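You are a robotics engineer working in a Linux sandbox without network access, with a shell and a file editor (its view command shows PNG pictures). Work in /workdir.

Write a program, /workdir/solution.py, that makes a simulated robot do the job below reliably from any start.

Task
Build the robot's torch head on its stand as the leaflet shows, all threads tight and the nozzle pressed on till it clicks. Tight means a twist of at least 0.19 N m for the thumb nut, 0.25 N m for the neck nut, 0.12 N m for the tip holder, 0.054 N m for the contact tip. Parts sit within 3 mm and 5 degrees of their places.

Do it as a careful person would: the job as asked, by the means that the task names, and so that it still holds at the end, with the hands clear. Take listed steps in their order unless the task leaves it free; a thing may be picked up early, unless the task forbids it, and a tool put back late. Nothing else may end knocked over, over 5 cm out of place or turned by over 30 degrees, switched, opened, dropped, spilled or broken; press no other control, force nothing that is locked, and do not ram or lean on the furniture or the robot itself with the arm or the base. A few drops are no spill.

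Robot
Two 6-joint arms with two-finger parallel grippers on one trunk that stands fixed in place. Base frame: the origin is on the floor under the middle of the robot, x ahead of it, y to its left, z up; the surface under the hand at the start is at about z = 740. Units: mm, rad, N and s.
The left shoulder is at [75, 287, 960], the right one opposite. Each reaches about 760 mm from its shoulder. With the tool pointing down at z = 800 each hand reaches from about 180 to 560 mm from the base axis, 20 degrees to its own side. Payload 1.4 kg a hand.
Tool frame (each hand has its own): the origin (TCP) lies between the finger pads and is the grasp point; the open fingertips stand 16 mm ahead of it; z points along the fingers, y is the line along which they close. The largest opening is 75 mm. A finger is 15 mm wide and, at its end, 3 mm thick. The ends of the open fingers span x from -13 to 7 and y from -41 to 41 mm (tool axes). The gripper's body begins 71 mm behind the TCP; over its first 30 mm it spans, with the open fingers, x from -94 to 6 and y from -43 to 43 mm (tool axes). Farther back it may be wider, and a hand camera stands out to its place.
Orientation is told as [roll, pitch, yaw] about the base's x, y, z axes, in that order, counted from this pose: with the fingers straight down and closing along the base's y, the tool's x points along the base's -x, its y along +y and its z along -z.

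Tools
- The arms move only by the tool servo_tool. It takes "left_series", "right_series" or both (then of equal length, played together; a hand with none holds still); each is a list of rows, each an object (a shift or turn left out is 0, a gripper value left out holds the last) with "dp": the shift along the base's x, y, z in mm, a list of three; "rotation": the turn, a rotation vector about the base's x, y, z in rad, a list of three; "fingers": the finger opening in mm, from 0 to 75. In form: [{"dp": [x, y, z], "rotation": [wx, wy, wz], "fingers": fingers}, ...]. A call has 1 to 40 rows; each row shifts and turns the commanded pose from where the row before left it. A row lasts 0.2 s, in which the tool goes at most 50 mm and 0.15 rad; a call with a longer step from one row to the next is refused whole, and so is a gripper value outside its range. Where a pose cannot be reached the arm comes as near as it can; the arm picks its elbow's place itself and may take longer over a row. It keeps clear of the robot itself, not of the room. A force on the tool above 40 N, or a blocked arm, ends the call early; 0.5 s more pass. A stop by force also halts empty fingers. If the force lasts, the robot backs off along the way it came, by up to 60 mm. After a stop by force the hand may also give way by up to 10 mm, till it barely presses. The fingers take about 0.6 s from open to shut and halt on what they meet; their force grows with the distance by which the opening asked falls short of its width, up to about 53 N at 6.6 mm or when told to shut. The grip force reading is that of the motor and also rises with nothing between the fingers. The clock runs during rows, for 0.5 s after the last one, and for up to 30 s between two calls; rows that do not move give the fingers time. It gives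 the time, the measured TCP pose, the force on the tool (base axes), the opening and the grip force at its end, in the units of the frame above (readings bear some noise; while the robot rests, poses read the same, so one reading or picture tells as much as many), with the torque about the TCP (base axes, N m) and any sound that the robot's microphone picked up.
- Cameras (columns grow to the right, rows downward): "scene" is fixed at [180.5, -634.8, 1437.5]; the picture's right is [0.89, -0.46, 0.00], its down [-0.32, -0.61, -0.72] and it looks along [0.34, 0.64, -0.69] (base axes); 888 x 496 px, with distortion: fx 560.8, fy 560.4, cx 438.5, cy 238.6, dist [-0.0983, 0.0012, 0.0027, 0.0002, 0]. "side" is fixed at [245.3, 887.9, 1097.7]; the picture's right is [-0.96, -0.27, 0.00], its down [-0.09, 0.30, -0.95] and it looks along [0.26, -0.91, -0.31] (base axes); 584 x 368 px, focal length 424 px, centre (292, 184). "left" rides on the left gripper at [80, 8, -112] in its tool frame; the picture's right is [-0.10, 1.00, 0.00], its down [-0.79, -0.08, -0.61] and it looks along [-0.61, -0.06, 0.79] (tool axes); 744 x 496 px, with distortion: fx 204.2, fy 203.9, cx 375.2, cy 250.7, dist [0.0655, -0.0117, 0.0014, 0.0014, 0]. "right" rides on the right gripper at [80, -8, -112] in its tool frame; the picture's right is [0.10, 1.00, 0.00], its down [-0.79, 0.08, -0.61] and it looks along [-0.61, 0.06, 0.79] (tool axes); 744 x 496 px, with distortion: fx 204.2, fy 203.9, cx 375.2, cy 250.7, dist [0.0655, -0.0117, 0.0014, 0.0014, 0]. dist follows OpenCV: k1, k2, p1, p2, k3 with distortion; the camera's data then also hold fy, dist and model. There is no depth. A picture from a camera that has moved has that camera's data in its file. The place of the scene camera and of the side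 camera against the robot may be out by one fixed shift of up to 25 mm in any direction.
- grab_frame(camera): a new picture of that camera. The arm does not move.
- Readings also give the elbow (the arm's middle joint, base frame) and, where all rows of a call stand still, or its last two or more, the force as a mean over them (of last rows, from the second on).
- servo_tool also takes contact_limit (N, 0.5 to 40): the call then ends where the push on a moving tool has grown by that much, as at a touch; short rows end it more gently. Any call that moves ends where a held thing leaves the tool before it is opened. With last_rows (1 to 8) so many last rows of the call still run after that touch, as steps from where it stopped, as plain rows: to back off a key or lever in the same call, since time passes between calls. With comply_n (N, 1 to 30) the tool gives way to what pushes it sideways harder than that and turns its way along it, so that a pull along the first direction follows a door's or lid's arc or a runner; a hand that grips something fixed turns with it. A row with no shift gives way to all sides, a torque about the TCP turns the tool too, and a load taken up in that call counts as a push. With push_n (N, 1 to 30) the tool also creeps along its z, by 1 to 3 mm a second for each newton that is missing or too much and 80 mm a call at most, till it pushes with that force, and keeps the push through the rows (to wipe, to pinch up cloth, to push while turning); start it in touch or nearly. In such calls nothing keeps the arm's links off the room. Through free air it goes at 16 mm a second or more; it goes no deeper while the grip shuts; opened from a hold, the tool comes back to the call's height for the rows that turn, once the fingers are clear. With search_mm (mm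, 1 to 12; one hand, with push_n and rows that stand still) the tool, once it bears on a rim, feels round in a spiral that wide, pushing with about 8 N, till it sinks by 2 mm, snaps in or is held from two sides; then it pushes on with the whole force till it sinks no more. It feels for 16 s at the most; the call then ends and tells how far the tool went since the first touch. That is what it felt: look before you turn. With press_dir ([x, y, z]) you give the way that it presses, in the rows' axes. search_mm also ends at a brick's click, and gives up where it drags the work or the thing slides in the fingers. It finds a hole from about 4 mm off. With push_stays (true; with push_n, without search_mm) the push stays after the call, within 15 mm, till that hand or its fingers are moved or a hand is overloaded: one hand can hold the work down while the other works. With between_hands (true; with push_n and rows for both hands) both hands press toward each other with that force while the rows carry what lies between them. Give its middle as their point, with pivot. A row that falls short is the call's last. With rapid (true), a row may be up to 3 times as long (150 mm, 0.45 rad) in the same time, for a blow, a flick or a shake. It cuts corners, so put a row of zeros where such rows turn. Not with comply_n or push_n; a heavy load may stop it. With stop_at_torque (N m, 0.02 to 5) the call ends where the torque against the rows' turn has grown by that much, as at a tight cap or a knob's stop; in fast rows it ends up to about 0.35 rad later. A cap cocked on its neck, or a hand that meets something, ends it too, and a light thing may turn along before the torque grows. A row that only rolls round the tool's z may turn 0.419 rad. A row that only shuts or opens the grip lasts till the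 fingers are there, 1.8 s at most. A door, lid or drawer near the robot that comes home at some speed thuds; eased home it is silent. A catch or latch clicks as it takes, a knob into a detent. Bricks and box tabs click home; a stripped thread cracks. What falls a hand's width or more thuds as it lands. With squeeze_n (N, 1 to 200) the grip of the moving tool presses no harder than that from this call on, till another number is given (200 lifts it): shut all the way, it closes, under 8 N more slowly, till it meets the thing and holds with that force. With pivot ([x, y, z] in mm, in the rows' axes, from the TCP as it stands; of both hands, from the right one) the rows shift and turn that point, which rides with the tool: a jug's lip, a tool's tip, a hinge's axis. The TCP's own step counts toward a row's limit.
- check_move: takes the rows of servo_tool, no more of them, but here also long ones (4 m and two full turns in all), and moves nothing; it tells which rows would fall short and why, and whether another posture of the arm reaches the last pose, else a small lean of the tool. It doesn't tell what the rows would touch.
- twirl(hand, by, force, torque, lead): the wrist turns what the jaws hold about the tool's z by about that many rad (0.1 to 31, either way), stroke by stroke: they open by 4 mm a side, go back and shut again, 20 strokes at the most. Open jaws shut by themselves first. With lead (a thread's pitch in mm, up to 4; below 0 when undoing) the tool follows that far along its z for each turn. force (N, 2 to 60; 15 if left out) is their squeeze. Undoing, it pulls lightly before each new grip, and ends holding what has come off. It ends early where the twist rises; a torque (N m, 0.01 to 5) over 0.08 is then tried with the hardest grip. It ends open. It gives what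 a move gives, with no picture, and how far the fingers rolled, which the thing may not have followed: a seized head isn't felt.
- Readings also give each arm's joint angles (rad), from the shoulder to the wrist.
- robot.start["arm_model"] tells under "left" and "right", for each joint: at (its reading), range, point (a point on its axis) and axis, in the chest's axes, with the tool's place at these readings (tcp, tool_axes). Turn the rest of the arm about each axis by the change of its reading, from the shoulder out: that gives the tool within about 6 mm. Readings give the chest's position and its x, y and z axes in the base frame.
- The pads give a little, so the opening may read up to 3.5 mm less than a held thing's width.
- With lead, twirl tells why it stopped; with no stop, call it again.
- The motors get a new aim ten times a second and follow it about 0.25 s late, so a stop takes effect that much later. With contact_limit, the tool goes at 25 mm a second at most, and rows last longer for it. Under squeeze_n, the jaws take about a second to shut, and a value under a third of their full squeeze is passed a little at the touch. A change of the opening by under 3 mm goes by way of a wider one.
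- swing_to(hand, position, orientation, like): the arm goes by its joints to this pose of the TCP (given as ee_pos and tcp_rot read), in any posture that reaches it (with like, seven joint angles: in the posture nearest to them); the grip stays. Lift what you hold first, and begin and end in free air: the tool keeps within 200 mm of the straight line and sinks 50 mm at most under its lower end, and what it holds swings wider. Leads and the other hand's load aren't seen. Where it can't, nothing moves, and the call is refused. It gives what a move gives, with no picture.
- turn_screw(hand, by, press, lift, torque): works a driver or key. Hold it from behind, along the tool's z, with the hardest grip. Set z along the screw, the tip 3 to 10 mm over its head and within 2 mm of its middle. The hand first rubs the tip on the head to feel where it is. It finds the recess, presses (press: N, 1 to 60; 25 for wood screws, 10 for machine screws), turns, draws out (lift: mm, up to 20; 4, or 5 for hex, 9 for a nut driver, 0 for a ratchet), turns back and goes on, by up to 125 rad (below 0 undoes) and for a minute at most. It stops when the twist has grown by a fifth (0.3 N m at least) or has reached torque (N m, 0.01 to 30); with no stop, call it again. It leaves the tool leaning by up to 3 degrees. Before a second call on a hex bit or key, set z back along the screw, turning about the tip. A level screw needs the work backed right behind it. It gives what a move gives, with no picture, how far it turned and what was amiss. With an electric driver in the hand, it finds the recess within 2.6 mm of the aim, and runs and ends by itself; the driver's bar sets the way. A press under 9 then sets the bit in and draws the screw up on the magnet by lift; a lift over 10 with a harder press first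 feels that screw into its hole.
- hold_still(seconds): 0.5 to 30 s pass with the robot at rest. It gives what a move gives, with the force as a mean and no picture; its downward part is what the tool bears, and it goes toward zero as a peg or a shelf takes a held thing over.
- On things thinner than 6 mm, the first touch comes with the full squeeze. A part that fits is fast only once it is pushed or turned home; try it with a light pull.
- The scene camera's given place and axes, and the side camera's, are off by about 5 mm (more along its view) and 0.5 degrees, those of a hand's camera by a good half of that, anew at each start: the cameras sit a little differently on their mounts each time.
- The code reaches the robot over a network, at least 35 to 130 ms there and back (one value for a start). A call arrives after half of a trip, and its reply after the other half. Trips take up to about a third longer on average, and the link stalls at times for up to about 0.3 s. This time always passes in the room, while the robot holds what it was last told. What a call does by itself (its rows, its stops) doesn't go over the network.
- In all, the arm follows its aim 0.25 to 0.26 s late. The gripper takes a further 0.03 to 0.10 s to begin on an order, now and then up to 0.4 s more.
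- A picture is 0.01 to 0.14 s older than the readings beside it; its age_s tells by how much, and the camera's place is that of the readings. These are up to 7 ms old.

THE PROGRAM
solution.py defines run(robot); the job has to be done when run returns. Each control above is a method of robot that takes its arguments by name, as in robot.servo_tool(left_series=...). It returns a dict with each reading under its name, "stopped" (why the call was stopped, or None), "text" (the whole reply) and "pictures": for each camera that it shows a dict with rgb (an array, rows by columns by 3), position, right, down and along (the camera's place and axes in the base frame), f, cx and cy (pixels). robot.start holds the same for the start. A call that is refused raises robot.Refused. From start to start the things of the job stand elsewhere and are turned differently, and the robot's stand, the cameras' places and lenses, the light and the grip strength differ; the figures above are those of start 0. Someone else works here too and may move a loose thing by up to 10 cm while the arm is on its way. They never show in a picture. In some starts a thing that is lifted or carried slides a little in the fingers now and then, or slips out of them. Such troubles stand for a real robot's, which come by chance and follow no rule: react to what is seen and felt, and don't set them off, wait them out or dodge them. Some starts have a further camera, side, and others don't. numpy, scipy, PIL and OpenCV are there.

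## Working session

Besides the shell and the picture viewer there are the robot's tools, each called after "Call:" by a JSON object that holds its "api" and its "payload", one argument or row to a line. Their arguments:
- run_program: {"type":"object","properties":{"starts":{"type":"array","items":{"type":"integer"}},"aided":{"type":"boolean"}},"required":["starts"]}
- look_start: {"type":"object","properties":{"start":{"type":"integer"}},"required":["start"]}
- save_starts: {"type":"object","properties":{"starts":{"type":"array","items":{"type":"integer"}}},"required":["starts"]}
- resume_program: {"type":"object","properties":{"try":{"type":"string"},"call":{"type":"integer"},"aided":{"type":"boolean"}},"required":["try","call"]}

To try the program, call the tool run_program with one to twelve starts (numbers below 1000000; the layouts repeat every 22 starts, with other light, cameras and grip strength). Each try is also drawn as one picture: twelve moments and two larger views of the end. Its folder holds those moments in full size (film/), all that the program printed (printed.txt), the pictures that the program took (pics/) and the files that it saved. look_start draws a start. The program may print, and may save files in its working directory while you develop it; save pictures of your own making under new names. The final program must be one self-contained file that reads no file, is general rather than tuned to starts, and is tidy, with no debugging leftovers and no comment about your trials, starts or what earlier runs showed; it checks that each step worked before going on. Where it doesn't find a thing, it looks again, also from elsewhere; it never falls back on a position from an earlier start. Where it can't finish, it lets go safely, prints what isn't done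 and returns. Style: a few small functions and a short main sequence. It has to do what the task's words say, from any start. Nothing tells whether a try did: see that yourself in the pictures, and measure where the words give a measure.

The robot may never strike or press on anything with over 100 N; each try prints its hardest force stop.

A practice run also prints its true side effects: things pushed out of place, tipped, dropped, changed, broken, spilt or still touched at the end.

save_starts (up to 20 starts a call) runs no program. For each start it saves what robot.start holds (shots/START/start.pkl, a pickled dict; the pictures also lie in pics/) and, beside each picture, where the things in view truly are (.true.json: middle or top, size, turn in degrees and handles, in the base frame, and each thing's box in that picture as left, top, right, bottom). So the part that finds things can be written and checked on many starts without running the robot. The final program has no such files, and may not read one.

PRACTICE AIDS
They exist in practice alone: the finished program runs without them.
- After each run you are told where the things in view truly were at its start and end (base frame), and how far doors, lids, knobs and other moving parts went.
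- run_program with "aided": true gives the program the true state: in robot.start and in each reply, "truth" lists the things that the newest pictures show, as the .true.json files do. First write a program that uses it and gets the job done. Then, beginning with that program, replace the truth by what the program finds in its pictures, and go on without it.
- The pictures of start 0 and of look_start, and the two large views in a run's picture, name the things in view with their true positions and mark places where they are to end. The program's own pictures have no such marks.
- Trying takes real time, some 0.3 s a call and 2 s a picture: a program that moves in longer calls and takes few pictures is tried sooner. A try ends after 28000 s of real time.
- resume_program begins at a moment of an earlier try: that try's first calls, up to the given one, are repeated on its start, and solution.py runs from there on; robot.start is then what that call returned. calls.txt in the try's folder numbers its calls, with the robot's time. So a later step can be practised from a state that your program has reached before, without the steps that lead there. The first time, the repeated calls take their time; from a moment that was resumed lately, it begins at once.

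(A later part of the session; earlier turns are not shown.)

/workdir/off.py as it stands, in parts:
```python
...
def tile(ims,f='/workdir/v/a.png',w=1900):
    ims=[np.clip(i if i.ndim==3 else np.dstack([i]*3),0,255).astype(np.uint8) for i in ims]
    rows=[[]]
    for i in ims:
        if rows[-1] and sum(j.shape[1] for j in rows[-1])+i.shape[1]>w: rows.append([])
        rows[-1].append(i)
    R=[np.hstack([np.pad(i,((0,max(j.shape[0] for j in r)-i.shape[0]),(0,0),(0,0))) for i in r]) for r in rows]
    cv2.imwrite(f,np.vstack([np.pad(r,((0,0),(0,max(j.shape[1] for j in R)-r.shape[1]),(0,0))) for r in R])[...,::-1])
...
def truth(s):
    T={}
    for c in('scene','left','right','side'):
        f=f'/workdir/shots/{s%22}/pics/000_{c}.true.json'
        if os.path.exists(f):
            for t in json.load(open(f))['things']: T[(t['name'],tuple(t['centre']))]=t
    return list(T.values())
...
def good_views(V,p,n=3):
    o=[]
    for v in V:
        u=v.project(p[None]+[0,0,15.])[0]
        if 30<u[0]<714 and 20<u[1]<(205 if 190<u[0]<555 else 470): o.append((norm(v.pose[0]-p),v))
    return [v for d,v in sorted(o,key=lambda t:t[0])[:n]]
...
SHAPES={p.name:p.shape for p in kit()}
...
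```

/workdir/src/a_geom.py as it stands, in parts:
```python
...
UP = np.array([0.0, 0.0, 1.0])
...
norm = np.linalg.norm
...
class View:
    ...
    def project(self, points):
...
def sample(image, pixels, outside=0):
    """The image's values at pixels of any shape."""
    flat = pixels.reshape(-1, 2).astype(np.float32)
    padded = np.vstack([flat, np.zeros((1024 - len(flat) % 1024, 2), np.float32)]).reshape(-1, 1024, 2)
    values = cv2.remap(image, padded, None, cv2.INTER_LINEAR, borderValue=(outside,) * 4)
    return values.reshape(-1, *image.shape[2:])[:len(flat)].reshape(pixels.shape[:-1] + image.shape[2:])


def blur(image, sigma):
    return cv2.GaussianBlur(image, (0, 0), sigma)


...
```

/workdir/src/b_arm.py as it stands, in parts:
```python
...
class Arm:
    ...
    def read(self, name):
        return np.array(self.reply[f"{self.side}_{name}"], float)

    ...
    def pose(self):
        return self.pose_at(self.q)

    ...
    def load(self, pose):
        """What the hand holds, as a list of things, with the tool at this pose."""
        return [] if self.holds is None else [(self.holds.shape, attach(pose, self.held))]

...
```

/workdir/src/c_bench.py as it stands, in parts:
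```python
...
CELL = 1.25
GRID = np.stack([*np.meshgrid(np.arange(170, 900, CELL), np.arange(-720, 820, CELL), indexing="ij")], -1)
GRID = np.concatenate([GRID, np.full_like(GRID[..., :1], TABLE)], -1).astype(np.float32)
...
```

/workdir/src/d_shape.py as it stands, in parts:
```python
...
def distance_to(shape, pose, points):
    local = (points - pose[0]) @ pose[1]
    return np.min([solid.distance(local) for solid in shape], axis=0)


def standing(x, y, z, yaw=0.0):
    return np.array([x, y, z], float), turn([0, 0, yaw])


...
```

```bash
cd /workdir && cat off.py cal.py exp_survey.py mkstate.py show.py dry.py; ls /tmp/*.pkl runs
```

```text
import glob
for f in sorted(glob.glob('/workdir/src/[a-y]_*.py'))+['/workdir/src/dev.py']: exec(compile(open(f).read(),f,'exec'))
class Fake:
    def __init__(s,log): s.start=log[0][2]
    def grab_frame(s,camera): return s.cur
def views_of(run,arms=None):
    log=pickle.load(open(f'/workdir/runs/{run}/log.pkl','rb')); fk=Fake(log)
    if arms is None: arms=[Arm(fk,s) for s in('left','right')]
    for a in arms: a.robot=fk
    V=[]
    for n,k,r in log[1:]:
        if n=='grab_frame':
            if k['camera'] in('left','right'): fk.cur=r; V.append(arms[k['camera']=='right'].look())
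        elif 'left_ee_pos' in r:
            for a in arms: a.note(r)
    return arms,V
def tile(ims,f='/workdir/v/a.png',w=1900):
    ims=[np.clip(i if i.ndim==3 else np.dstack([i]*3),0,255).astype(np.uint8) for i in ims]
    rows=[[]]
    for i in ims:
        if rows[-1] and sum(j.shape[1] for j in rows[-1])+i.shape[1]>w: rows.append([])
        rows[-1].append(i)
    R=[np.hstack([np.pad(i,((0,max(j.shape[0] for j in r)-i.shape[0]),(0,0),(0,0))) for i in r]) for r in rows]
    cv2.imwrite(f,np.vstack([np.pad(r,((0,0),(0,max(j.shape[1] for j in R)-r.shape[1]),(0,0))) for r in R])[...,::-1])
def grid(v,o,e1,e2,r1,r2,S=8,gam=0.6,step=5):
    u,w=np.meshgrid(np.arange(r1[0],r1[1],1/S),np.arange(r2[1],r2[0],-1/S))
    m=v.project(np.array(o,float)+u[...,None]*np.array(e1)+w[...,None]*np.array(e2)).astype(np.float32)
    im=cv2.remap((255*(v.rgb/255).clip(0,1)**gam).astype(np.uint8),m[...,0],m[...,1],cv2.INTER_LANCZOS4)
    for a in range(int(np.ceil(r1[0]/step))*step,int(r1[1]),step):
        for b in range(int(np.ceil(r2[0]/step))*step,int(r2[1]),step):
            big=a%(2*step)==0 and b%(2*step)==0
            cv2.circle(im,(int((a-r1[0])*S),int((r2[1]-b)*S)),1,(0,255,255) if big else (255,0,255),-1)
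            if a==int(np.ceil(r1[0]/step))*step and b%(2*step)==0: cv2.putText(im,str(b),(0,int((r2[1]-b)*S)),0,0.4,(255,255,255),1)
            if b==int(np.ceil(r2[0]/step))*step and a%(2*step)==0: cv2.putText(im,str(a),(int((a-r1[0])*S)-8,im.shape[0]-3),0,0.35,(255,255,255),1)
    return im
def side(v,xy,r1,r2,**k):
    d=np.r_[xy,0]-v.pose[0]; e=np.array([d[1],-d[0],0])/np.hypot(d[0],d[1]); return grid(v,np.r_[xy,0],e,UP,r1,r2,**k)
def top(v,o,r,**k): return grid(v,o,[0,-1.,0],[1.,0,0],(-r[0],r[0]),(-r[1],r[1]),**k)
import json
def truth(s):
    T={}
    for c in('scene','left','right','side'):
        f=f'/workdir/shots/{s%22}/pics/000_{c}.true.json'
        if os.path.exists(f):
            for t in json.load(open(f))['things']: T[(t['name'],tuple(t['centre']))]=t
    return list(T.values())
def overlay(v,things,size=420,pad=6,gam=0.6,others=(),draw=True,within=None):
    px=v.project(visible_edges(things,v,others,within)[0])
    if len(px)==0: return np.zeros((size,size,3))
    c=(px.max(0)+px.min(0))/2; r=(px.max(0)-px.min(0)).max()/2+pad; S=size/(2*r)
    M=np.array([[S,0,-S*(c[0]-r)],[0,S,-S*(c[1]-r)]])
    im=cv2.warpAffine((255*(v.rgb/255).clip(0,1)**gam).astype(np.uint8),M,(size,size),flags=cv2.INTER_CUBIC)
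    if draw:
        for p in px@M[:,:2].T+M[:,2]: cv2.circle(im,(int(p[0]*16),int(p[1]*16)),14,(0,255,255),-1,cv2.LINE_AA,4)
    return im[::-1,::-1]
def good_views(V,p,n=3):
    o=[]
    for v in V:
        u=v.project(p[None]+[0,0,15.])[0]
        if 30<u[0]<714 and 20<u[1]<(205 if 190<u[0]<555 else 470): o.append((norm(v.pose[0]-p),v))
    return [v for d,v in sorted(o,key=lambda t:t[0])[:n]]
View.hands=[]; View.slopes=None

SHAPES={p.name:p.shape for p in kit()}
def unpack(v):
    v.rgb=255*(cv2.imdecode(v.jpg,1).astype(np.float32)/255)**2; v.slopes=None; soft=blur(v.rgb,0.6)
    v.bench=(greenness(soft) > 0.115) & (soft[..., 1] > 1.07 * soft[..., 0]) & (soft[..., 1] > 14); return v
exec(open('off.py').read())
ims=[]
for s in map(int,sys.argv[1:]):
    t=time.time(); arms,V=views_of(f'007_start{s}'); V=calibrate(arms,V); B=Bench(V); 
    print(s,len(V),round(time.time()-t,1))
    for a in arms:
        a.robot=None; print('  ',np.degrees(a.errors[:6]).round(1),a.errors[6:9].round(1),np.degrees(a.errors[9:12]).round(1),a.errors[12:15].round(1),np.degrees(a.errors[15:]).round(2))
    dump((arms,V,B),f'/tmp/cal{s}.pkl')
SURVEY = [(300, 480, 990, 0.5, -0.1), (470, 540, 950, 1.0, 0.25), (600, 480, 930, -0.2, 0.7), (510, 330, 930, 0.7, 0.1),
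          (430, 380, 920, -0.8, 0.7), (340, 250, 990, -0.2, -0.05), (330, 90, 930, -1.3, 0.15), (470, 110, 940, 0.3, 0.15),
          (570, 60, 930, -0.7, 0.65), (540, 230, 930, -1.0, 0.25)]
def run(robot):
    robot=Recorder(robot)
    arms=[Arm(robot,s) for s in('left','right')]
    park=lambda a:(np.array([260.,480*a.sign,980]),tool_axes(0.5*a.sign,0))
    for a in arms: a.go(park(a))
    for a in arms:
        for x,y,z,yaw,pitch in SURVEY:
            try:
                p=(np.array([x,y*a.sign,z],float),tool_axes(yaw*a.sign,pitch))
                st=a.go(p); a.look(); e=gap(p,a.pose)
                if st or norm(e[:3])>6: print(a.side,x,y,st,e[:3],np.degrees(e[3:]))
            except Trouble as e: print(e)
        a.go(park(a))
    robot.save()
exec(open('off.py').read())
for s in map(int,sys.argv[1:]):
    arms,V,B=load(f'/tmp/cal{s}.pkl'); C=Cell.__new__(Cell); C.arms=arms; C.bench=B; C.stand,C.rack,*C.parts=C.all=kit()
    for t in truth(s):
        if t['name'] not in SHAPES: continue
        part=[p for p in C.parts if p.name==t['name'] and p.pose is None][0]
        p=standing(*t['centre'][:2],t['foot_top_z'][0],np.radians(t['yaw'])); O=[([tube(0.5,0,42,core=(30,30))],standing(*p[0][:2],740))] if t['foot_top_z'][0]>741 else ()
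        part.pose=fitted(part.shape,p,good_views(V,p[0],4),leeway(5,5,0,0,0,0.02*(t['size'][0]>100)),others=O)[0]
    n=C.parts[5].pose[0]
    for k,d in((C.stand,[-80,155]),(C.rack,[0,-60])):
        p=standing(*(n[:2]+d),740,-np.pi/2); k.pose=fitted(k.shape,p,good_views(V,p[0],6),leeway(2,2,0,0,0,0.01))[0]
    C.parts[5].pose=(n,C.rack.pose[1])
    for a in arms: a.command=a.read_pose
    dump(dict(cell=C,calls=44),f'/tmp/st_s{s}.pkl')
exec(open('off.py').read())
S=load(glob.glob(f'runs/{sys.argv[1]}*/shots.pkl')[0]); ims=[]
sel=[i for a in sys.argv[2:] for i in (range(int(a.split('-')[0]),int(a.split('-')[1])+1) if '-' in a else [int(a)])] or range(len(S))
n=len(sel); size=470 if n<=12 else 380 if n<=20 else 270
for i in list(sel)[:49]:
    tag,v,things,within=S[i]; unpack(v)
    im=overlay(v,things,size,pad=10,draw=not os.environ.get('RAW'),within=within) if things and not os.environ.get('FULL') else cv2.resize(255*(v.rgb[::-1,::-1]/255).clip(0,1)**0.6,(size*4//3,size*8//9))
    im=np.ascontiguousarray(im.clip(0,255)).astype(np.uint8); cv2.putText(im,f'{i} {v.side[0]} {tag}',(5,18),0,0.55,(255,255,0),2); ims.append(im)
tile(ims)
"""kinematic dry run of the planner: dry.py layouts..."""
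exec(open('off.py').read())
def say(*a):
    if os.environ.get('V'): print('   ',*[round(float(x),2) if isinstance(x,(float,np.floating)) else x for x in a])
def note(*a,**k): pass
def state(*a): pass
def extra(r): return []
ROWS=[0]
def send(s,aims,wait=0,fingers=None,**k):
    if aims: s.q=aims[-1]
    ROWS[0]+=len(aims)+wait
    if fingers is not None: s.reply=dict(s.reply); s.reply[s.side+'_opening']=fingers if fingers else s.W
Arm.send=send; STICKING*=0; Arm.settle=lambda s,g,**k:s.go(g)
def spot(cell,arm,part,*a,**k): arm.W=part.width-1
Cell.gauge=lambda *a,**k:0.6
def lower(cell,arm,watcher,goal,*a,**k): arm.go(attach(goal,inverse(arm.held)))
def strokes(cell,hand,part,*a,**k): part.pose=cell.seat(part); hand.W=part.width-1
def cell_for(s,jig=0):
    C=load('/tmp/st_s2.pkl')['cell']; C.stand,C.rack,*C.parts=C.all=kit(); rng=np.random.default_rng(s)
    for t in truth(s):
        if t['name'] in SHAPES:
            part=[p for p in C.parts if p.name==t['name'] and p.pose is None][0]
            part.pose=standing(*t['centre'][:2],t['foot_top_z'][0],np.radians(t['yaw']))
    n=C.parts[5].pose[0]
    for k,d in((C.stand,[-80,155]),(C.rack,[0,-60])): k.pose=standing(*(n[:2]+d),740,-np.pi/2)
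    return C
if __name__=='__main__':
  for s in map(int,sys.argv[1:]):
    C=cell_for(s); t=time.time(); ROWS[0]=0; out=[]
    for part in C.parts:
        try: fit_part(C,part)
        except Trouble as e:
            out.append(f'{part.name}: {e}'); part.pose=C.seat(part)
            for a in C.arms: a.holds=a.held=None; a.q=a.reach((np.array([230.0,530*a.sign,990]),tool_axes(0.9*a.sign,0.1)))
    print(s,round(time.time()-t),ROWS[0],*out,sep=' | ',flush=True)
/tmp/cal14.pkl
/tmp/cal16.pkl
/tmp/cal19.pkl
/tmp/cal2.pkl
/tmp/cal25.pkl
/tmp/cal4.pkl
/tmp/cal6.pkl
/tmp/cal9.pkl
/tmp/out.pkl
/tmp/shots.pkl
/tmp/st_a.pkl
/tmp/st_b.pkl
/tmp/st_c.pkl
/tmp/st_d.pkl
/tmp/st_e.pkl
/tmp/st_f.pkl
/tmp/st_g.pkl
/tmp/st_h.pkl
/tmp/st_s2.pkl
/tmp/st_s4.pkl
/tmp/st_s6.pkl
/tmp/st_x.pkl

runs:
003_start0
004_start0
005_start0
005_start2
005_start4
006_start2
007_start14
007_start16
007_start19
007_start2
007_start25
007_start4
007_start6
007_start9
008_start2
009_start2
010_start2
011_start2
012_start2
013_start2
014_start2
015_start2
016_start2
017_start2
018_start2
019_start2
020_start2
021_start2
022_start2
023_start2
024_start2
025_start2
026_start2
027_start2
028_start2
029_start2
030_start2
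031_start2
032_start2
033_start2
034_start2
035_start2
036_start2
037_start2
038_start2
039_start2
040_start2
041_start2
042_start2
```

```bash
cd /workdir && cat > t20.py <<'E'
exec(open('off.py').read())
arms,V,B=load('/tmp/cal2.pkl')
print(len(V))
tile([cv2.resize(255*(v.rgb[::-1,::-1]/255).clip(0,1)**0.6,(470,313),interpolation=cv2.INTER_AREA) for v in V])
for s in range(22):
    print(s,' '.join(f"{t['name'].split()[-1][:4]}({t['centre'][0]:.0f},{t['centre'][1]:.0f})" for t in sorted(truth(s),key=lambda t:t['name']) if t['name'] in SHAPES))
print({t['name'] for s in range(22) for t in truth(s)})
E
python3 t20.py
```

```text
20
0 tip(570,-270) diff(607,-104) nozz(392,-184) plat(340,234) slee(303,-259) nut(420,-338) boot(616,336) nut(594,96) nut(287,435) hold(486,-124) body(334,-47) neck(570,-155) line(570,-215)
1 tip(570,-120) diff(458,-205) nozz(430,142) plat(475,368) slee(627,-253) nut(572,130) boot(632,403) nut(442,609) nut(437,548) hold(611,-176) body(327,175) neck(570,-5)
2 tip(570,-220) diff(563,102) nozz(368,-26) plat(276,270) slee(421,-171) nut(493,-252) boot(641,386) nut(582,495) nut(391,100) hold(492,-79) body(542,234) neck(570,-105) line(570,-165)
3 tip(570,-270) diff(309,-210) nozz(346,-159) plat(334,59) slee(422,11) nut(562,-373) boot(321,249) nut(547,120) nut(553,22) hold(614,8) body(509,485) neck(570,-155) line(570,-215)
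4 tip(570,-320) diff(605,48) nozz(654,-330) plat(256,155) slee(435,-204) nut(508,-424) boot(303,286) nut(567,258) nut(488,372) hold(606,-21) body(361,-1) neck(570,-205) line(570,-265)
5 tip(570,-170) diff(519,294) nozz(378,14) plat(489,389) slee(650,-14) nut(425,106) boot(343,491) nut(497,552) nut(613,171) hold(562,16) body(697,389) neck(570,-55) line(570,-115)
6 tip(570,-220) diff(382,-65) nozz(472,-269) plat(359,209) slee(324,49) nut(397,-199) boot(464,417) nut(690,385) nut(381,120) hold(588,96) body(572,254) neck(570,-105) line(570,-165)
7 tip(570,-120) diff(352,-53) nozz(480,-138) plat(338,163) slee(468,-10) nut(535,-239) boot(416,330) nut(544,574) nut(508,425) hold(511,-94) body(649,501) neck(570,-5) line(570,-65)
8 tip(570,-270) diff(520,137) nozz(372,-288) plat(380,104) slee(495,-150) nut(705,-280) boot(493,351) nut(291,269) nut(573,483) hold(472,-276) body(625,286) neck(570,-155) line(570,-215)
9 tip(570,-120) diff(488,-261) nozz(378,-182) plat(396,327) slee(404,1) nut(483,294) boot(618,135) nut(550,330) nut(752,565) hold(521,-12) body(425,550) neck(570,-5) line(570,-65)
10 tip(570,-220) diff(637,-259) nozz(518,-413) plat(328,289) slee(297,-284) nut(497,-181) boot(582,229) nut(520,413) nut(509,271) hold(573,59) body(345,1) neck(570,-105) line(570,-165)
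11 tip(570,-220) diff(408,130) nozz(637,-245) plat(453,340) slee(451,-233) nut(334,-141) boot(514,207) nut(566,453) nut(446,225) hold(452,-82) body(608,281) neck(570,-105) line(570,-165)
12 tip(570,-220) diff(377,148) nozz(410,-370) plat(470,226) slee(341,-231) nut(454,-97) boot(373,370) nut(533,365) nut(305,123) hold(566,-332) body(273,275) neck(570,-105) line(570,-165)
13 tip(570,-220) diff(609,-269) nozz(535,-282) plat(526,328) slee(326,-257) nut(421,-89) boot(410,278) nut(631,309) nut(418,405) hold(377,84) body(317,423) neck(570,-105) line(570,-165)
14 tip(570,-220) diff(444,-107) nozz(482,-373) plat(658,340) slee(622,48) nut(368,99) boot(498,472) nut(524,186) nut(622,235) hold(388,-235) body(484,278) neck(570,-105) line(570,-165)
15 tip(570,-320) diff(417,-65) nozz(634,-157) plat(488,122) slee(578,-76) nut(351,109) boot(493,290) nut(631,88) nut(598,188) hold(438,-451) body(370,371) neck(570,-205) line(570,-265)
16 tip(570,-320) diff(571,-63) nozz(317,-77) plat(429,226) slee(395,-155) nut(393,42) boot(510,433) nut(753,214) nut(624,351) hold(408,-234) body(618,66) neck(570,-205) line(570,-265)
17 tip(570,-120) diff(409,155) nozz(423,-214) plat(629,333) slee(435,-98) nut(387,99) boot(682,502) nut(324,395) nut(354,202) hold(626,97) body(462,560) neck(570,-5) line(570,-65)
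18 tip(570,-170) diff(394,-235) nozz(376,24) plat(369,170) slee(430,-72) nut(622,-293) boot(576,177) nut(522,303) nut(399,350) hold(444,-120) body(490,444) neck(570,-55) line(570,-115)
19 tip(570,-220) diff(398,9) nozz(468,-197) plat(662,500) slee(577,-302) nut(364,139) boot(533,256) nut(250,285) nut(607,140) hold(516,188) body(262,385) neck(570,-105) line(570,-165)
20 tip(570,-120) diff(419,-16) nozz(383,-75) plat(618,204) slee(558,91) nut(451,-141) boot(532,514) nut(713,337) nut(467,593) hold(396,144) body(445,325) neck(570,-5) line(570,-65)
21 tip(570,-220) diff(629,65) nozz(456,-158) plat(361,227) slee(470,-230) nut(331,-204) boot(434,426) nut(685,345) nut(477,206) hold(526,-327) body(599,216) neck(570,-105) line(570,-165)
{'leaflet', 'torch neck', 'insulator sleeve', 'gas nozzle', 'thumb nut', 'neck nut', 'tip holder', 'insulating plate', 'contact tip', 'torch body', 'wire liner', 'gas diffuser', 'rubber boot'}
```

View /workdir/v/a.png

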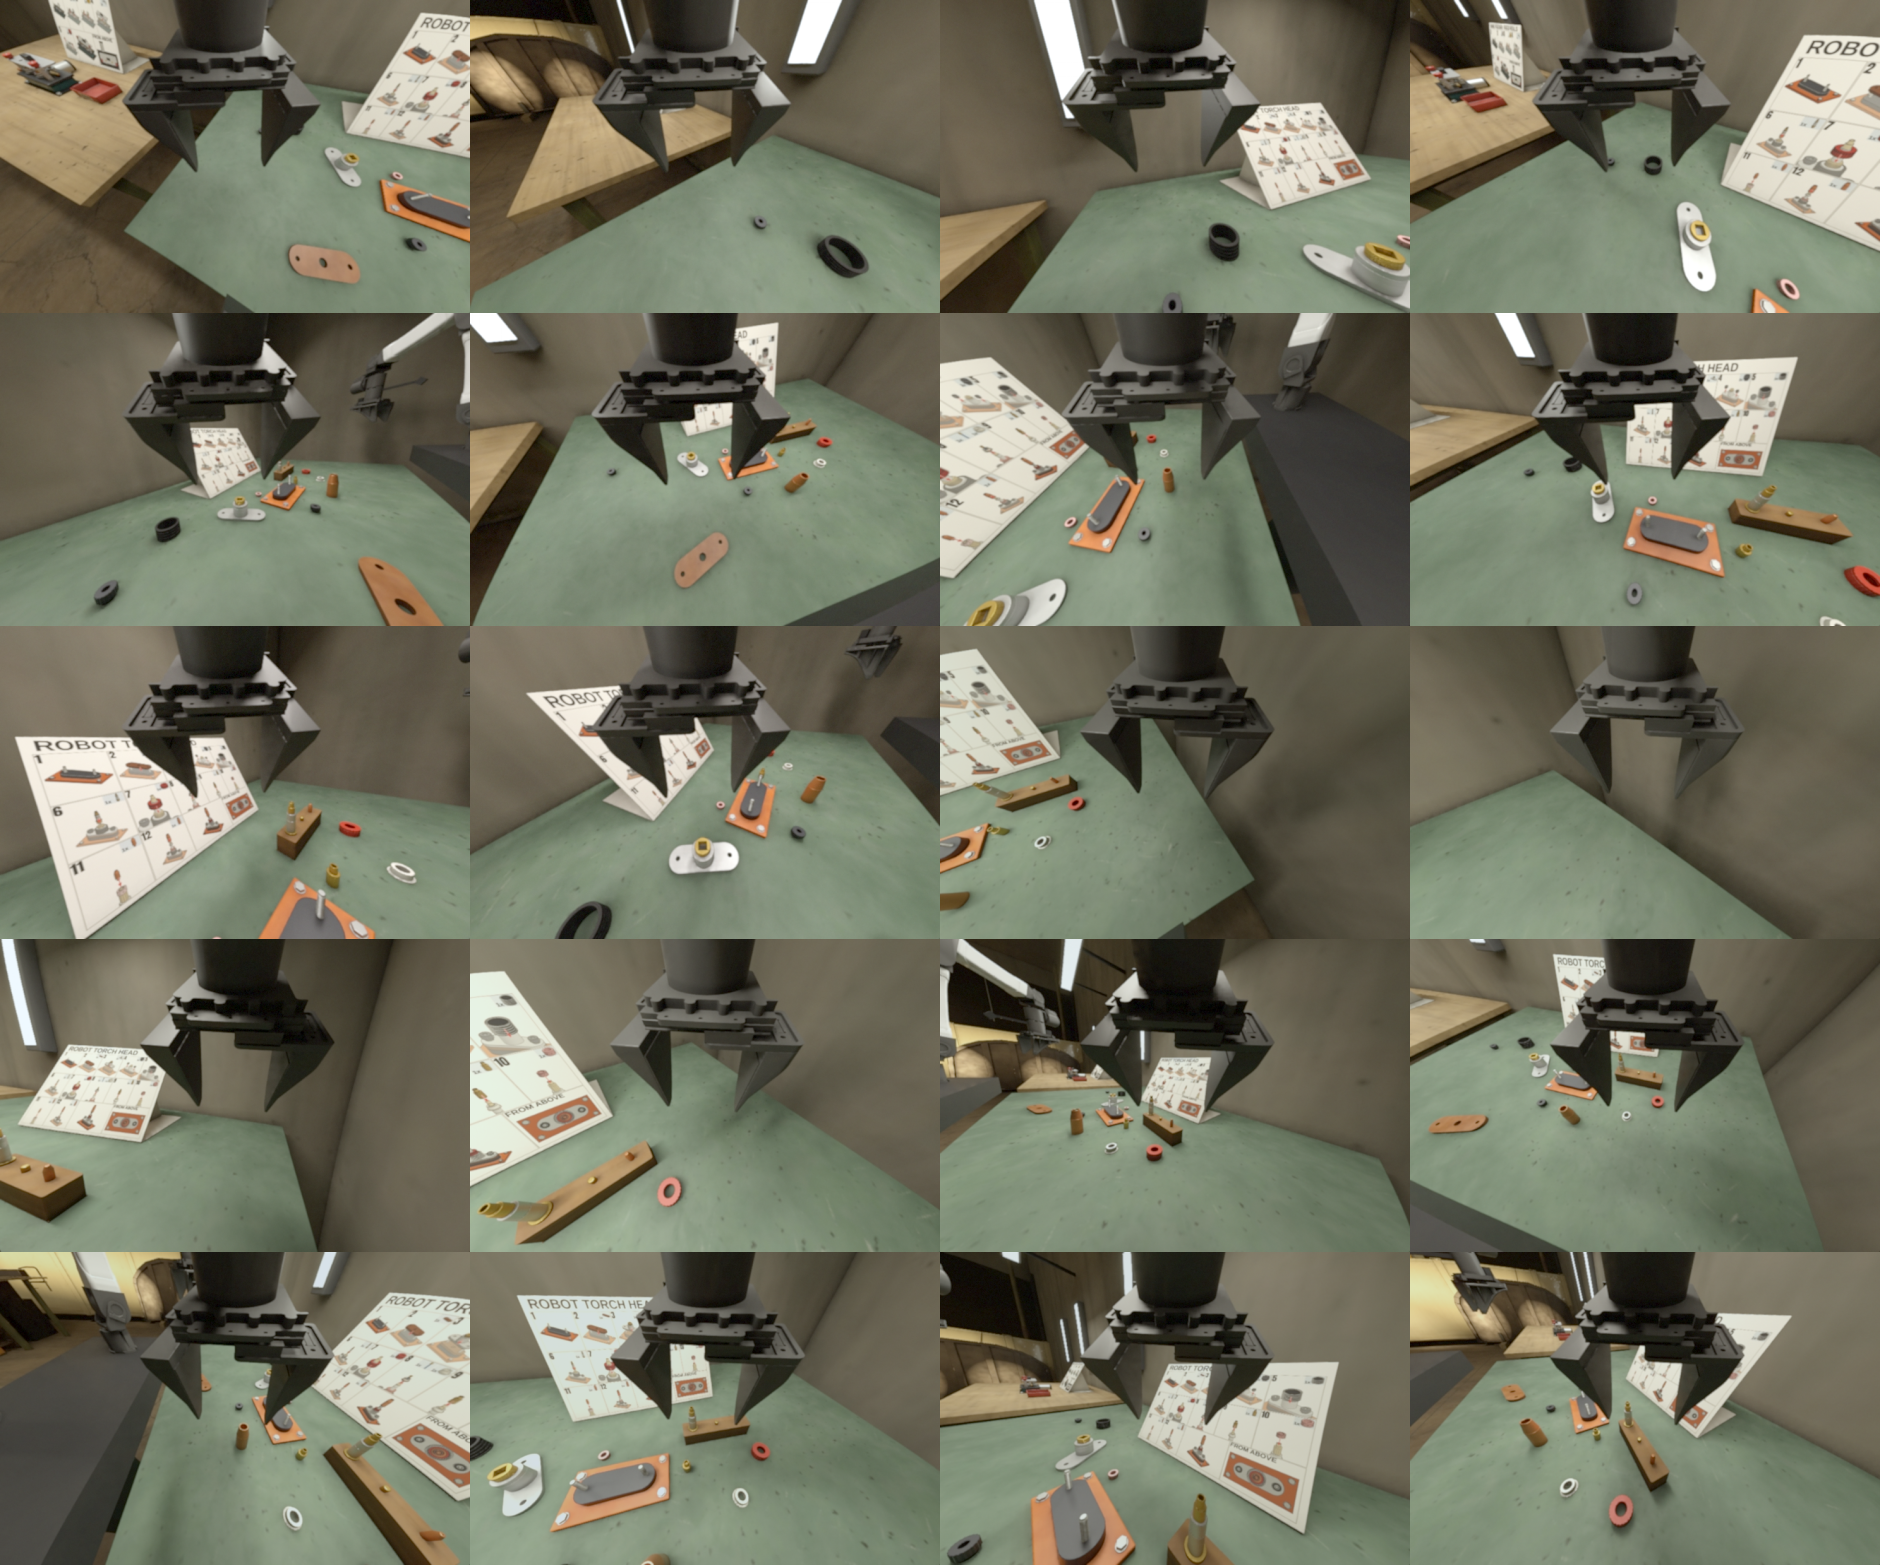

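View /workdir/start0/pics/000_scene.png

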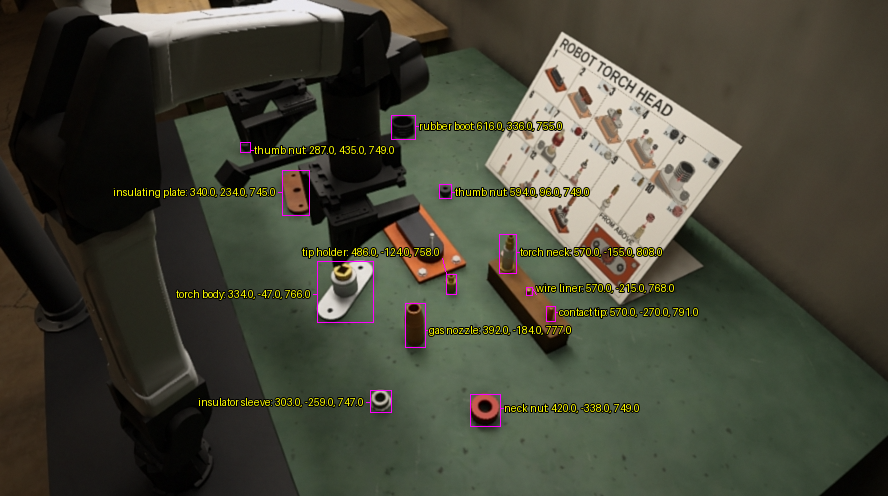

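```bash
cd /workdir && cat > t21.py <<'E'
exec(open('off.py').read())
for s in range(22):
    print(s,[ (t['centre'],t['size'],t['yaw']) for t in truth(s) if t['name']=='leaflet'][:1],[t['centre'][1]+155 for t in truth(s) if t['name']=='torch neck'])
ims=[]
for s in (16,9,4):
    arms,V,B=load(f'/tmp/cal{s}.pkl'); t=time.time()
    g=GRID[::2,::2]
    for z in (4,15):
        P=g+np.float32([0,0,z]); free=np.zeros(g.shape[:2]); tot=0; col=0
        for v in V:
            px=v.project(P); b=sample(blur(v.bench.astype(np.float32),0.7),px)
            free=free+b
        ims.append(255*np.exp(-free/1.5)[::-1,::-1])
    print(time.time()-t)
tile(ims,w=1300)
E
python3 t21.py
```

```text
0 [] [0.0]
1 [([738.0, 117.0, 873.0], [420.0, 193.0, 265.0], -81.0)] [150.0]
2 [] [50.0]
3 [] [0.0]
4 [] [-50.0]
5 [] [100.0]
6 [] [50.0]
7 [] [150.0]
8 [] [0.0]
9 [] [150.0]
10 [] [50.0]
11 [] [50.0]
12 [] [50.0]
13 [] [50.0]
14 [] [50.0]
15 [] [-50.0]
16 [] [-50.0]
17 [] [150.0]
18 [] [100.0]
19 [] [50.0]
20 [] [150.0]
21 [] [50.0]
1.9048528671264648
1.910017967224121
1.9898288249969482
```

View /workdir/v/a.png

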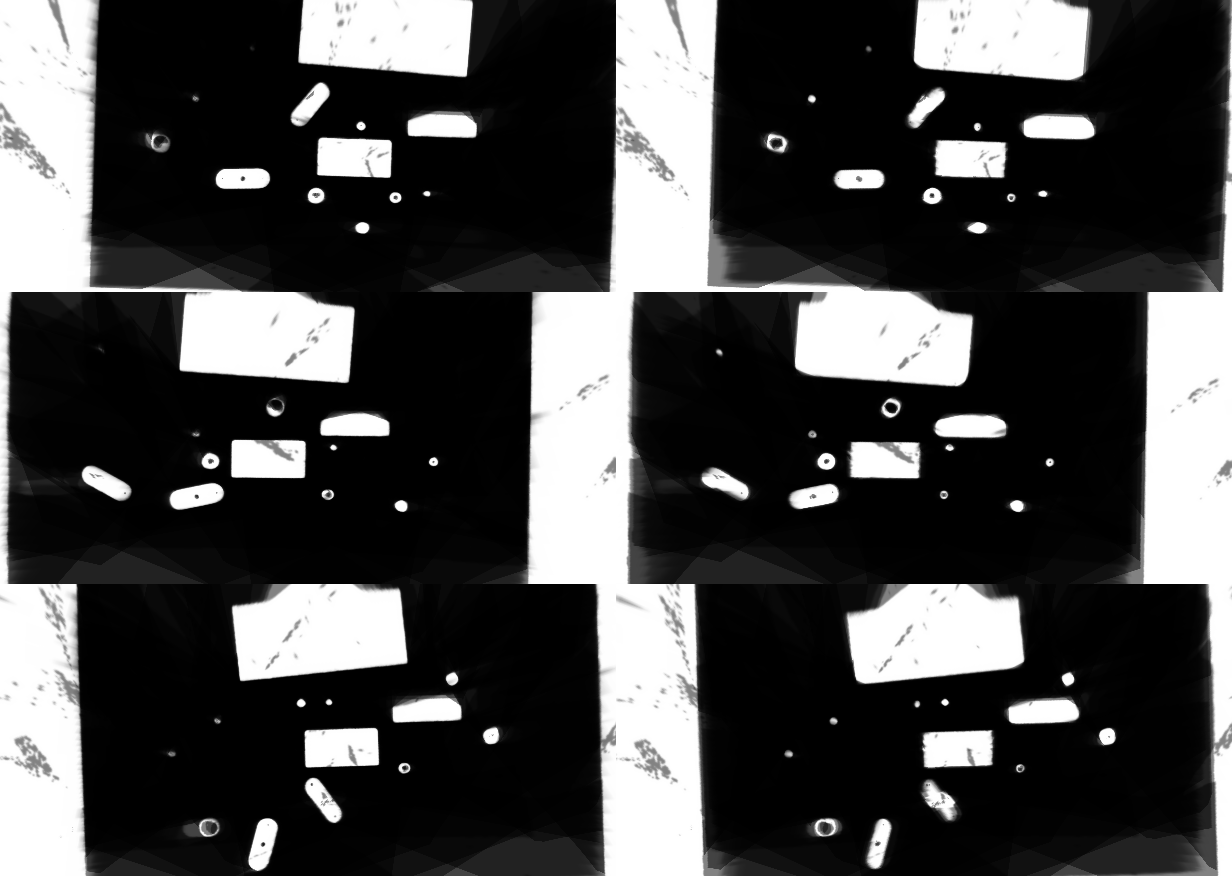

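```bash
cd /workdir && python3 mkstate.py 9 14 16 19 25 && cat > t22.py <<'E'
exec(open('off.py').read())
D={}
for s in (2,4,6,9,14,16,19,25):
    arms,V,B=load(f'/tmp/cal{s}.pkl'); C=load(f'/tmp/st_s{s}.pkl')['cell']
    for p in C.all:
        if p.pose is None: continue
        pts=np.random.default_rng(0).uniform([-90,-45,0],[90,45,p.height],(200000,3)); pts=pts[distance_to(p.shape,standing(0,0,0),pts)<-2][:60]
        P=pts@p.pose[1].T+p.pose[0]
        for v in good_views(V,p.pose[0],8):
            px=v.project(P); c=sample(v.rgb,px); c=c[c.sum(1)>0]; l=np.log(c+4)
            D.setdefault(p.name,[]).append(np.c_[l[:,0]-l[:,1],l[:,2]-l[:,1],l[:,1]])
    for v in V:
        c=v.rgb[v.bench][::500]; l=np.log(c+4); D.setdefault('bench',[]).append(np.c_[l[:,0]-l[:,1],l[:,2]-l[:,1],l[:,1]])
for k,x in D.items():
    x=np.vstack(x); print(f'{k:18}',*[np.percentile(x[:,i],[10,30,50,70,90]) for i in range(3)])
E
python3 t22.py
```

```text
stand              [-0.01  0.01  0.03  0.51  0.69] [-0.68 -0.42 -0.07 -0.05 -0.02] [3.85 4.17 4.32 4.49 4.68]Traceback (most recent call last):
  File "/workdir/t22.py", line 15, in <module>
    x=np.vstack(x); print(f'{k:18}',*[np.percentile(x[:,i],[10,30,50,70,90]) for i in range(3)])
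                                      ~~~~~~~~~~~~~^^^^^^^^^^^^^^^^^^^^^^^^^
    return _quantile_unchecked(
        a, q, axis, out, overwrite_input, method, keepdims, weights)
    return _ureduce(a,
                    func=_quantile_ureduce_func,
    ...<5 lines>...
                    overwrite_input=overwrite_input,
                    method=method)
    r = func(a, **kwargs)
    result = _quantile(arr,
                       quantiles=q,
    ...<2 lines>...
                       out=out,
                       weights=wgt)
    slices_having_nans = np.isnan(arr[-1, ...])
                                  ~~~^^^^^^^^^
IndexError: index -1 is out of bounds for axis 0 with size 0
```

```bash
cd /workdir && sed -i 's/pts)<-2\]/pts)<(-0.1 if p.name in("rack","stand") else -2)]/' t22.py && python3 t22.py
```

```text
stand              [-0.01  0.01  0.04  0.52  0.7 ] [-0.68 -0.43 -0.09 -0.05 -0.02] [3.81 4.17 4.33 4.5  4.69]
rack               [0.27 0.32 0.35 0.38 0.47] [-0.99 -0.77 -0.62 -0.55 -0.5 ] [2.82 3.09 4.1  4.45 4.63]
insulating plate   [0.18 0.38 0.45 0.51 0.6 ] [-0.7  -0.57 -0.46 -0.37 -0.29] [3.96 4.37 4.47 4.56 4.69]
torch body         [-0.04 -0.01  0.01  0.03  0.19] [-0.71 -0.17 -0.13 -0.11 -0.07] [4.3  4.52 4.67 4.98 5.3 ]
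thumb nut          [-0.2  -0.13 -0.03  0.    0.03] [-0.3  -0.23 -0.12 -0.05 -0.02] [2.56 3.25 3.91 4.16 4.52]
rubber boot        [-0.16 -0.08 -0.01  0.02  0.08] [-0.28 -0.22 -0.15 -0.11 -0.06] [2.01 2.42 2.84 3.41 3.92]
torch neck         [-0.15  0.05  0.12  0.21  0.34] [-0.8  -0.5  -0.41 -0.34 -0.27] [3.99 4.17 4.29 4.43 4.71]
neck nut           [0.17 0.8  1.04 1.25 1.63] [-0.5  -0.33 -0.27 -0.22 -0.16] [2.28 3.17 3.85 4.21 4.53]
wire liner         [0.17 0.25 0.33 0.39 0.59] [-1.74 -0.94 -0.69 -0.58 -0.52] [3.2  3.89 4.48 4.68 5.05]
insulator sleeve   [-0.11 -0.03 -0.    0.02  0.06] [-0.3  -0.23 -0.15 -0.11 -0.07] [3.85 4.47 4.8  5.16 5.37]
tip holder         [-0.16  0.11  0.19  0.24  0.31] [-1.47 -1.25 -1.12 -0.84 -0.29] [3.8  4.01 4.17 4.43 4.69]
gas diffuser       [-0.16  0.16  0.27  0.35  0.53] [-0.3  -0.27 -0.17 -0.11 -0.08] [3.49 4.13 4.55 4.75 5.06]
contact tip        [0.35 0.46 0.74 0.83 0.95] [-1.24 -1.09 -0.98 -0.63 -0.54] [3.19 3.46 3.7  4.13 4.51]
gas nozzle         [-0.13  0.44  0.5   0.57  0.69] [-1.02 -0.94 -0.87 -0.76 -0.31] [3.3  3.52 3.71 3.93 4.35]
bench              [-0.21 -0.19 -0.18 -0.17 -0.15] [-0.31 -0.29 -0.28 -0.26 -0.25] [4.33 4.53 4.61 4.68 4.76]
```

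```bash
cd /workdir && cat > src/e_z_find.py <<'E'


# ---------------------------------------------------------------- finding things

# Mean and spread of log(red/green), log(blue/green) and log(green), with the bench at its usual colour.
COLOURS = {"bench": [(-0.18, -0.28, 4.55), (0.05, 0.06, 0.3)], "black": [(-0.03, -0.12, 3.2), (0.1, 0.12, 0.7)],
           "white": [(0.0, -0.14, 4.9), (0.07, 0.12, 0.4)], "red": [(1.05, -0.27, 3.8), (0.3, 0.17, 0.7)],
           "pink": [(0.3, -0.17, 4.6), (0.14, 0.1, 0.4)], "brass": [(0.2, -1.1, 4.2), (0.12, 0.35, 0.6)],
           "brown": [(0.48, -0.65, 4.1), (0.15, 0.25, 0.7)]}
LEVELS = (4, 9, 16, 27, 42, 66)
SITES = GRID[16:-60:2, 100:-100:2]


def unobstructed(view, pixels):
    """Whether these pixels lie in the picture and beside the hand that carries the camera."""
    x, y = np.moveaxis(pixels - view.centre, -1, 0)
    return (np.abs(x) < 362) & (np.abs(y) < 240) & ((np.abs(x) > 185) | (y < -42))


def colour_volume(views):
    """For each level and site, the share of the views that show each colour there."""
    means, spreads = np.array(list(COLOURS.values()), np.float32).transpose(1, 0, 2)
    volume = np.zeros((len(LEVELS), *SITES.shape[:2], len(COLOURS)), np.float32)
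    volume[..., 0] = 1e-3
    for view in views:
        red, green, blue = np.moveaxis(np.log(blur(view.rgb, 0.6) + 4), -1, 0)
        off = (np.dstack([red - green, blue - green, green])[:, :, None] - means) / spreads
        likely = (1 + (off ** 2).sum(-1) / 6) ** -4.5 / spreads.prod(1)
        shares = likely / likely.sum(-1, keepdims=True)
        for layer, level in zip(volume, LEVELS):
            pixels = view.project(SITES + UP * level)
            seen = unobstructed(view, pixels)
            layer[seen] += sample(shares, pixels[seen]) * (200 / norm(SITES[seen] - view.pose[0], axis=1, keepdims=True)) ** 2
    return volume / volume.sum(-1, keepdims=True)


def likely_poses(part, volume, free, count):
    """The poses, on free sites, at which the part's colours best fill its shape and no more."""
    layers = volume[..., [name in part.colours for name in COLOURS]].sum(-1)
    half = int(max(solid.extent[0] for solid in part.shape) / (2 * CELL)) + 6
    offsets = np.moveaxis(np.mgrid[-half:half + 1, -half:half + 1, :1][..., 0], 0, -1) * 2 * CELL
    yaws, scores = np.arange(0, part.period or 0.01, 0.1), []
    for yaw in yaws:
        away = np.array([distance_to(part.shape, standing(0, 0, -level, yaw), offsets) for level in LEVELS])
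        inside, round_it = away < 0, (away > 4) & (away < 13)
        kernels = (inside / inside.sum() - round_it / round_it.sum()).astype(np.float32)
        scores.append(sum(cv2.filter2D(layer, -1, kernel) for layer, kernel in zip(layers, kernels) if kernel.any()))
    best = np.max(scores, axis=0) * free
    peaks = np.argwhere((best == ndimage.maximum_filter(best, 13)) & (best > 0.1))
    peaks = sorted(map(tuple, peaks), key=lambda peak: -best[peak])[:count]
    return [(best[peak], standing(*SITES[peak], yaws[np.argmax(np.array(scores)[:, peak[0], peak[1]])])) for peak in peaks]


def nearest_views(views, point, count):
    return sorted((view for view in views if unobstructed(view, view.project(point[None] + 15 * UP))[0]),
                  key=lambda view: norm(view.pose[0] - point))[:count]
E
cat > t23.py <<'E'
exec(open('off.py').read())
COL={'stand':'brown black','rack':'brown','insulating plate':'brown','torch body':'white brass','thumb nut':'black','rubber boot':'black','neck nut':'red','insulator sleeve':'white','tip holder':'brass','gas diffuser':'pink','gas nozzle':'brown'}
ims=[]
for s in map(int,sys.argv[1:]):
    arms,V,B=load(f'/tmp/cal{s}.pkl'); C=load(f'/tmp/st_s{s}.pkl')['cell']; t=time.time()
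    vol=colour_volume(V); print(s,time.time()-t)
    pal=np.array([(0,60,0),(0,0,255),(255,255,255),(255,0,0),(255,150,200),(255,255,0),(200,100,0)])
    ims+=[(vol[i]@pal)[::-1,::-1] for i in (0,2)]
    for p in C.all:
        if p.name not in COL or p.pose is None: continue
        p.colours=COL[p.name]; t=time.time()
        c=likely_poses(p,vol,1,5)
        print(f'  {p.name:18}',round(time.time()-t,1),[(round(float(a),2),int(norm(b[0]-p.pose[0]))) for a,b in c])
tile(ims,w=1100)
E
python3 t23.py 16 9 4
```

```text
16 11.590157747268677
  stand              5.5 [(0.35, 237), (0.25, 466), (0.23, 287), (0.23, 40), (0.21, 22)]
  rack               3.4 [(0.43, 2), (0.43, 229), (0.42, 256), (0.34, 514), (0.24, 237)]
  insulating plate   1.8 [(0.31, 20), (0.27, 322), (0.26, 291), (0.26, 499), (0.25, 555)]
  torch body         2.6 [(0.42, 23), (0.29, 160), (0.27, 284), (0.23, 316), (0.23, 399)]
  thumb nut          0.1 [(0.68, 16), (0.64, 173), (0.39, 320), (0.39, 300), (0.34, 293)]
  thumb nut          0.1 [(0.68, 210), (0.64, 20), (0.39, 130), (0.39, 106), (0.34, 102)]
  rubber boot        0.1 [(0.56, 18), (0.25, 157), (0.25, 344), (0.17, 532), (0.14, 454)]
  neck nut           0.1 [(0.63, 1)]
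  insulator sleeve   0.1 [(0.62, 1), (0.45, 353), (0.44, 335), (0.38, 325), (0.37, 322)]
  tip holder         0.1 [(0.72, 1), (0.21, 368), (0.16, 988), (0.15, 214), (0.14, 846)]
  gas diffuser       0.1 [(0.57, 15), (0.27, 84), (0.25, 355), (0.25, 127), (0.24, 263)]
  gas nozzle         0.1 [(0.57, 1), (0.35, 141), (0.35, 139), (0.28, 222), (0.28, 171)]
9 11.890092849731445
  stand              4.7 [(0.36, 231), (0.23, 38), (0.22, 127), (0.21, 27), (0.2, 165)]
  rack               2.9 [(0.44, 230), (0.42, 2), (0.41, 257), (0.24, 239), (0.24, 435)]
  insulating plate   1.6 [(0.27, 220), (0.27, 188), (0.26, 409), (0.25, 162), (0.23, 1)]
  torch body         2.7 [(0.47, 2), (0.39, 44), (0.31, 405), (0.27, 532), (0.24, 643)]
  thumb nut          0.1 [(0.67, 309), (0.54, 2), (0.38, 205), (0.34, 227), (0.23, 843)]
  thumb nut          0.1 [(0.67, 0), (0.54, 308), (0.38, 460), (0.34, 457), (0.23, 1089)]
  rubber boot        0.1 [(0.5, 1), (0.24, 450), (0.18, 663), (0.18, 659), (0.17, 210)]
  neck nut           0.1 [(0.56, 0)]
  insulator sleeve   0.1 [(0.58, 3), (0.47, 293), (0.44, 601), (0.43, 290), (0.41, 516)]
  tip holder         0.1 [(0.73, 1), (0.21, 596), (0.13, 230), (0.13, 72), (0.13, 627)]
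  gas diffuser       0.1 [(0.55, 1), (0.29, 632), (0.25, 601), (0.25, 337), (0.24, 336)]
  gas nozzle         0.1 [(0.55, 1), (0.38, 291), (0.35, 337), (0.32, 391), (0.29, 276)]
4 10.405265092849731
  stand              4.5 [(0.35, 334), (0.33, 236), (0.25, 402), (0.22, 38), (0.2, 28)]
  rack               3.2 [(0.43, 543), (0.41, 1), (0.41, 230), (0.4, 256), (0.38, 568)]
  insulating plate   1.7 [(0.38, 1), (0.34, 46), (0.26, 313), (0.25, 287), (0.25, 269)]
  torch body         2.4 [(0.37, 27), (0.35, 0), (0.35, 47), (0.29, 140), (0.26, 342)]
  thumb nut          0.1 [(0.57, 149), (0.56, 9), (0.36, 254), (0.34, 260), (0.32, 287)]
  thumb nut          0.1 [(0.57, 7), (0.56, 134), (0.36, 193), (0.34, 183), (0.32, 208)]
  rubber boot        0.1 [(0.59, 0), (0.19, 200), (0.19, 262), (0.18, 539), (0.16, 422)]
  neck nut           0.1 [(0.62, 0), (0.11, 427)]
  insulator sleeve   0.1 [(0.54, 4), (0.46, 272), (0.45, 269), (0.44, 266), (0.41, 226)]
  tip holder         0.1 [(0.72, 1), (0.28, 706), (0.16, 755), (0.15, 128), (0.14, 649)]
  gas diffuser       0.1 [(0.5, 2), (0.26, 193), (0.24, 229), (0.23, 98), (0.2, 91)]
  gas nozzle         0.1 [(0.56, 1), (0.34, 304), (0.33, 334), (0.33, 354), (0.33, 385)]
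```

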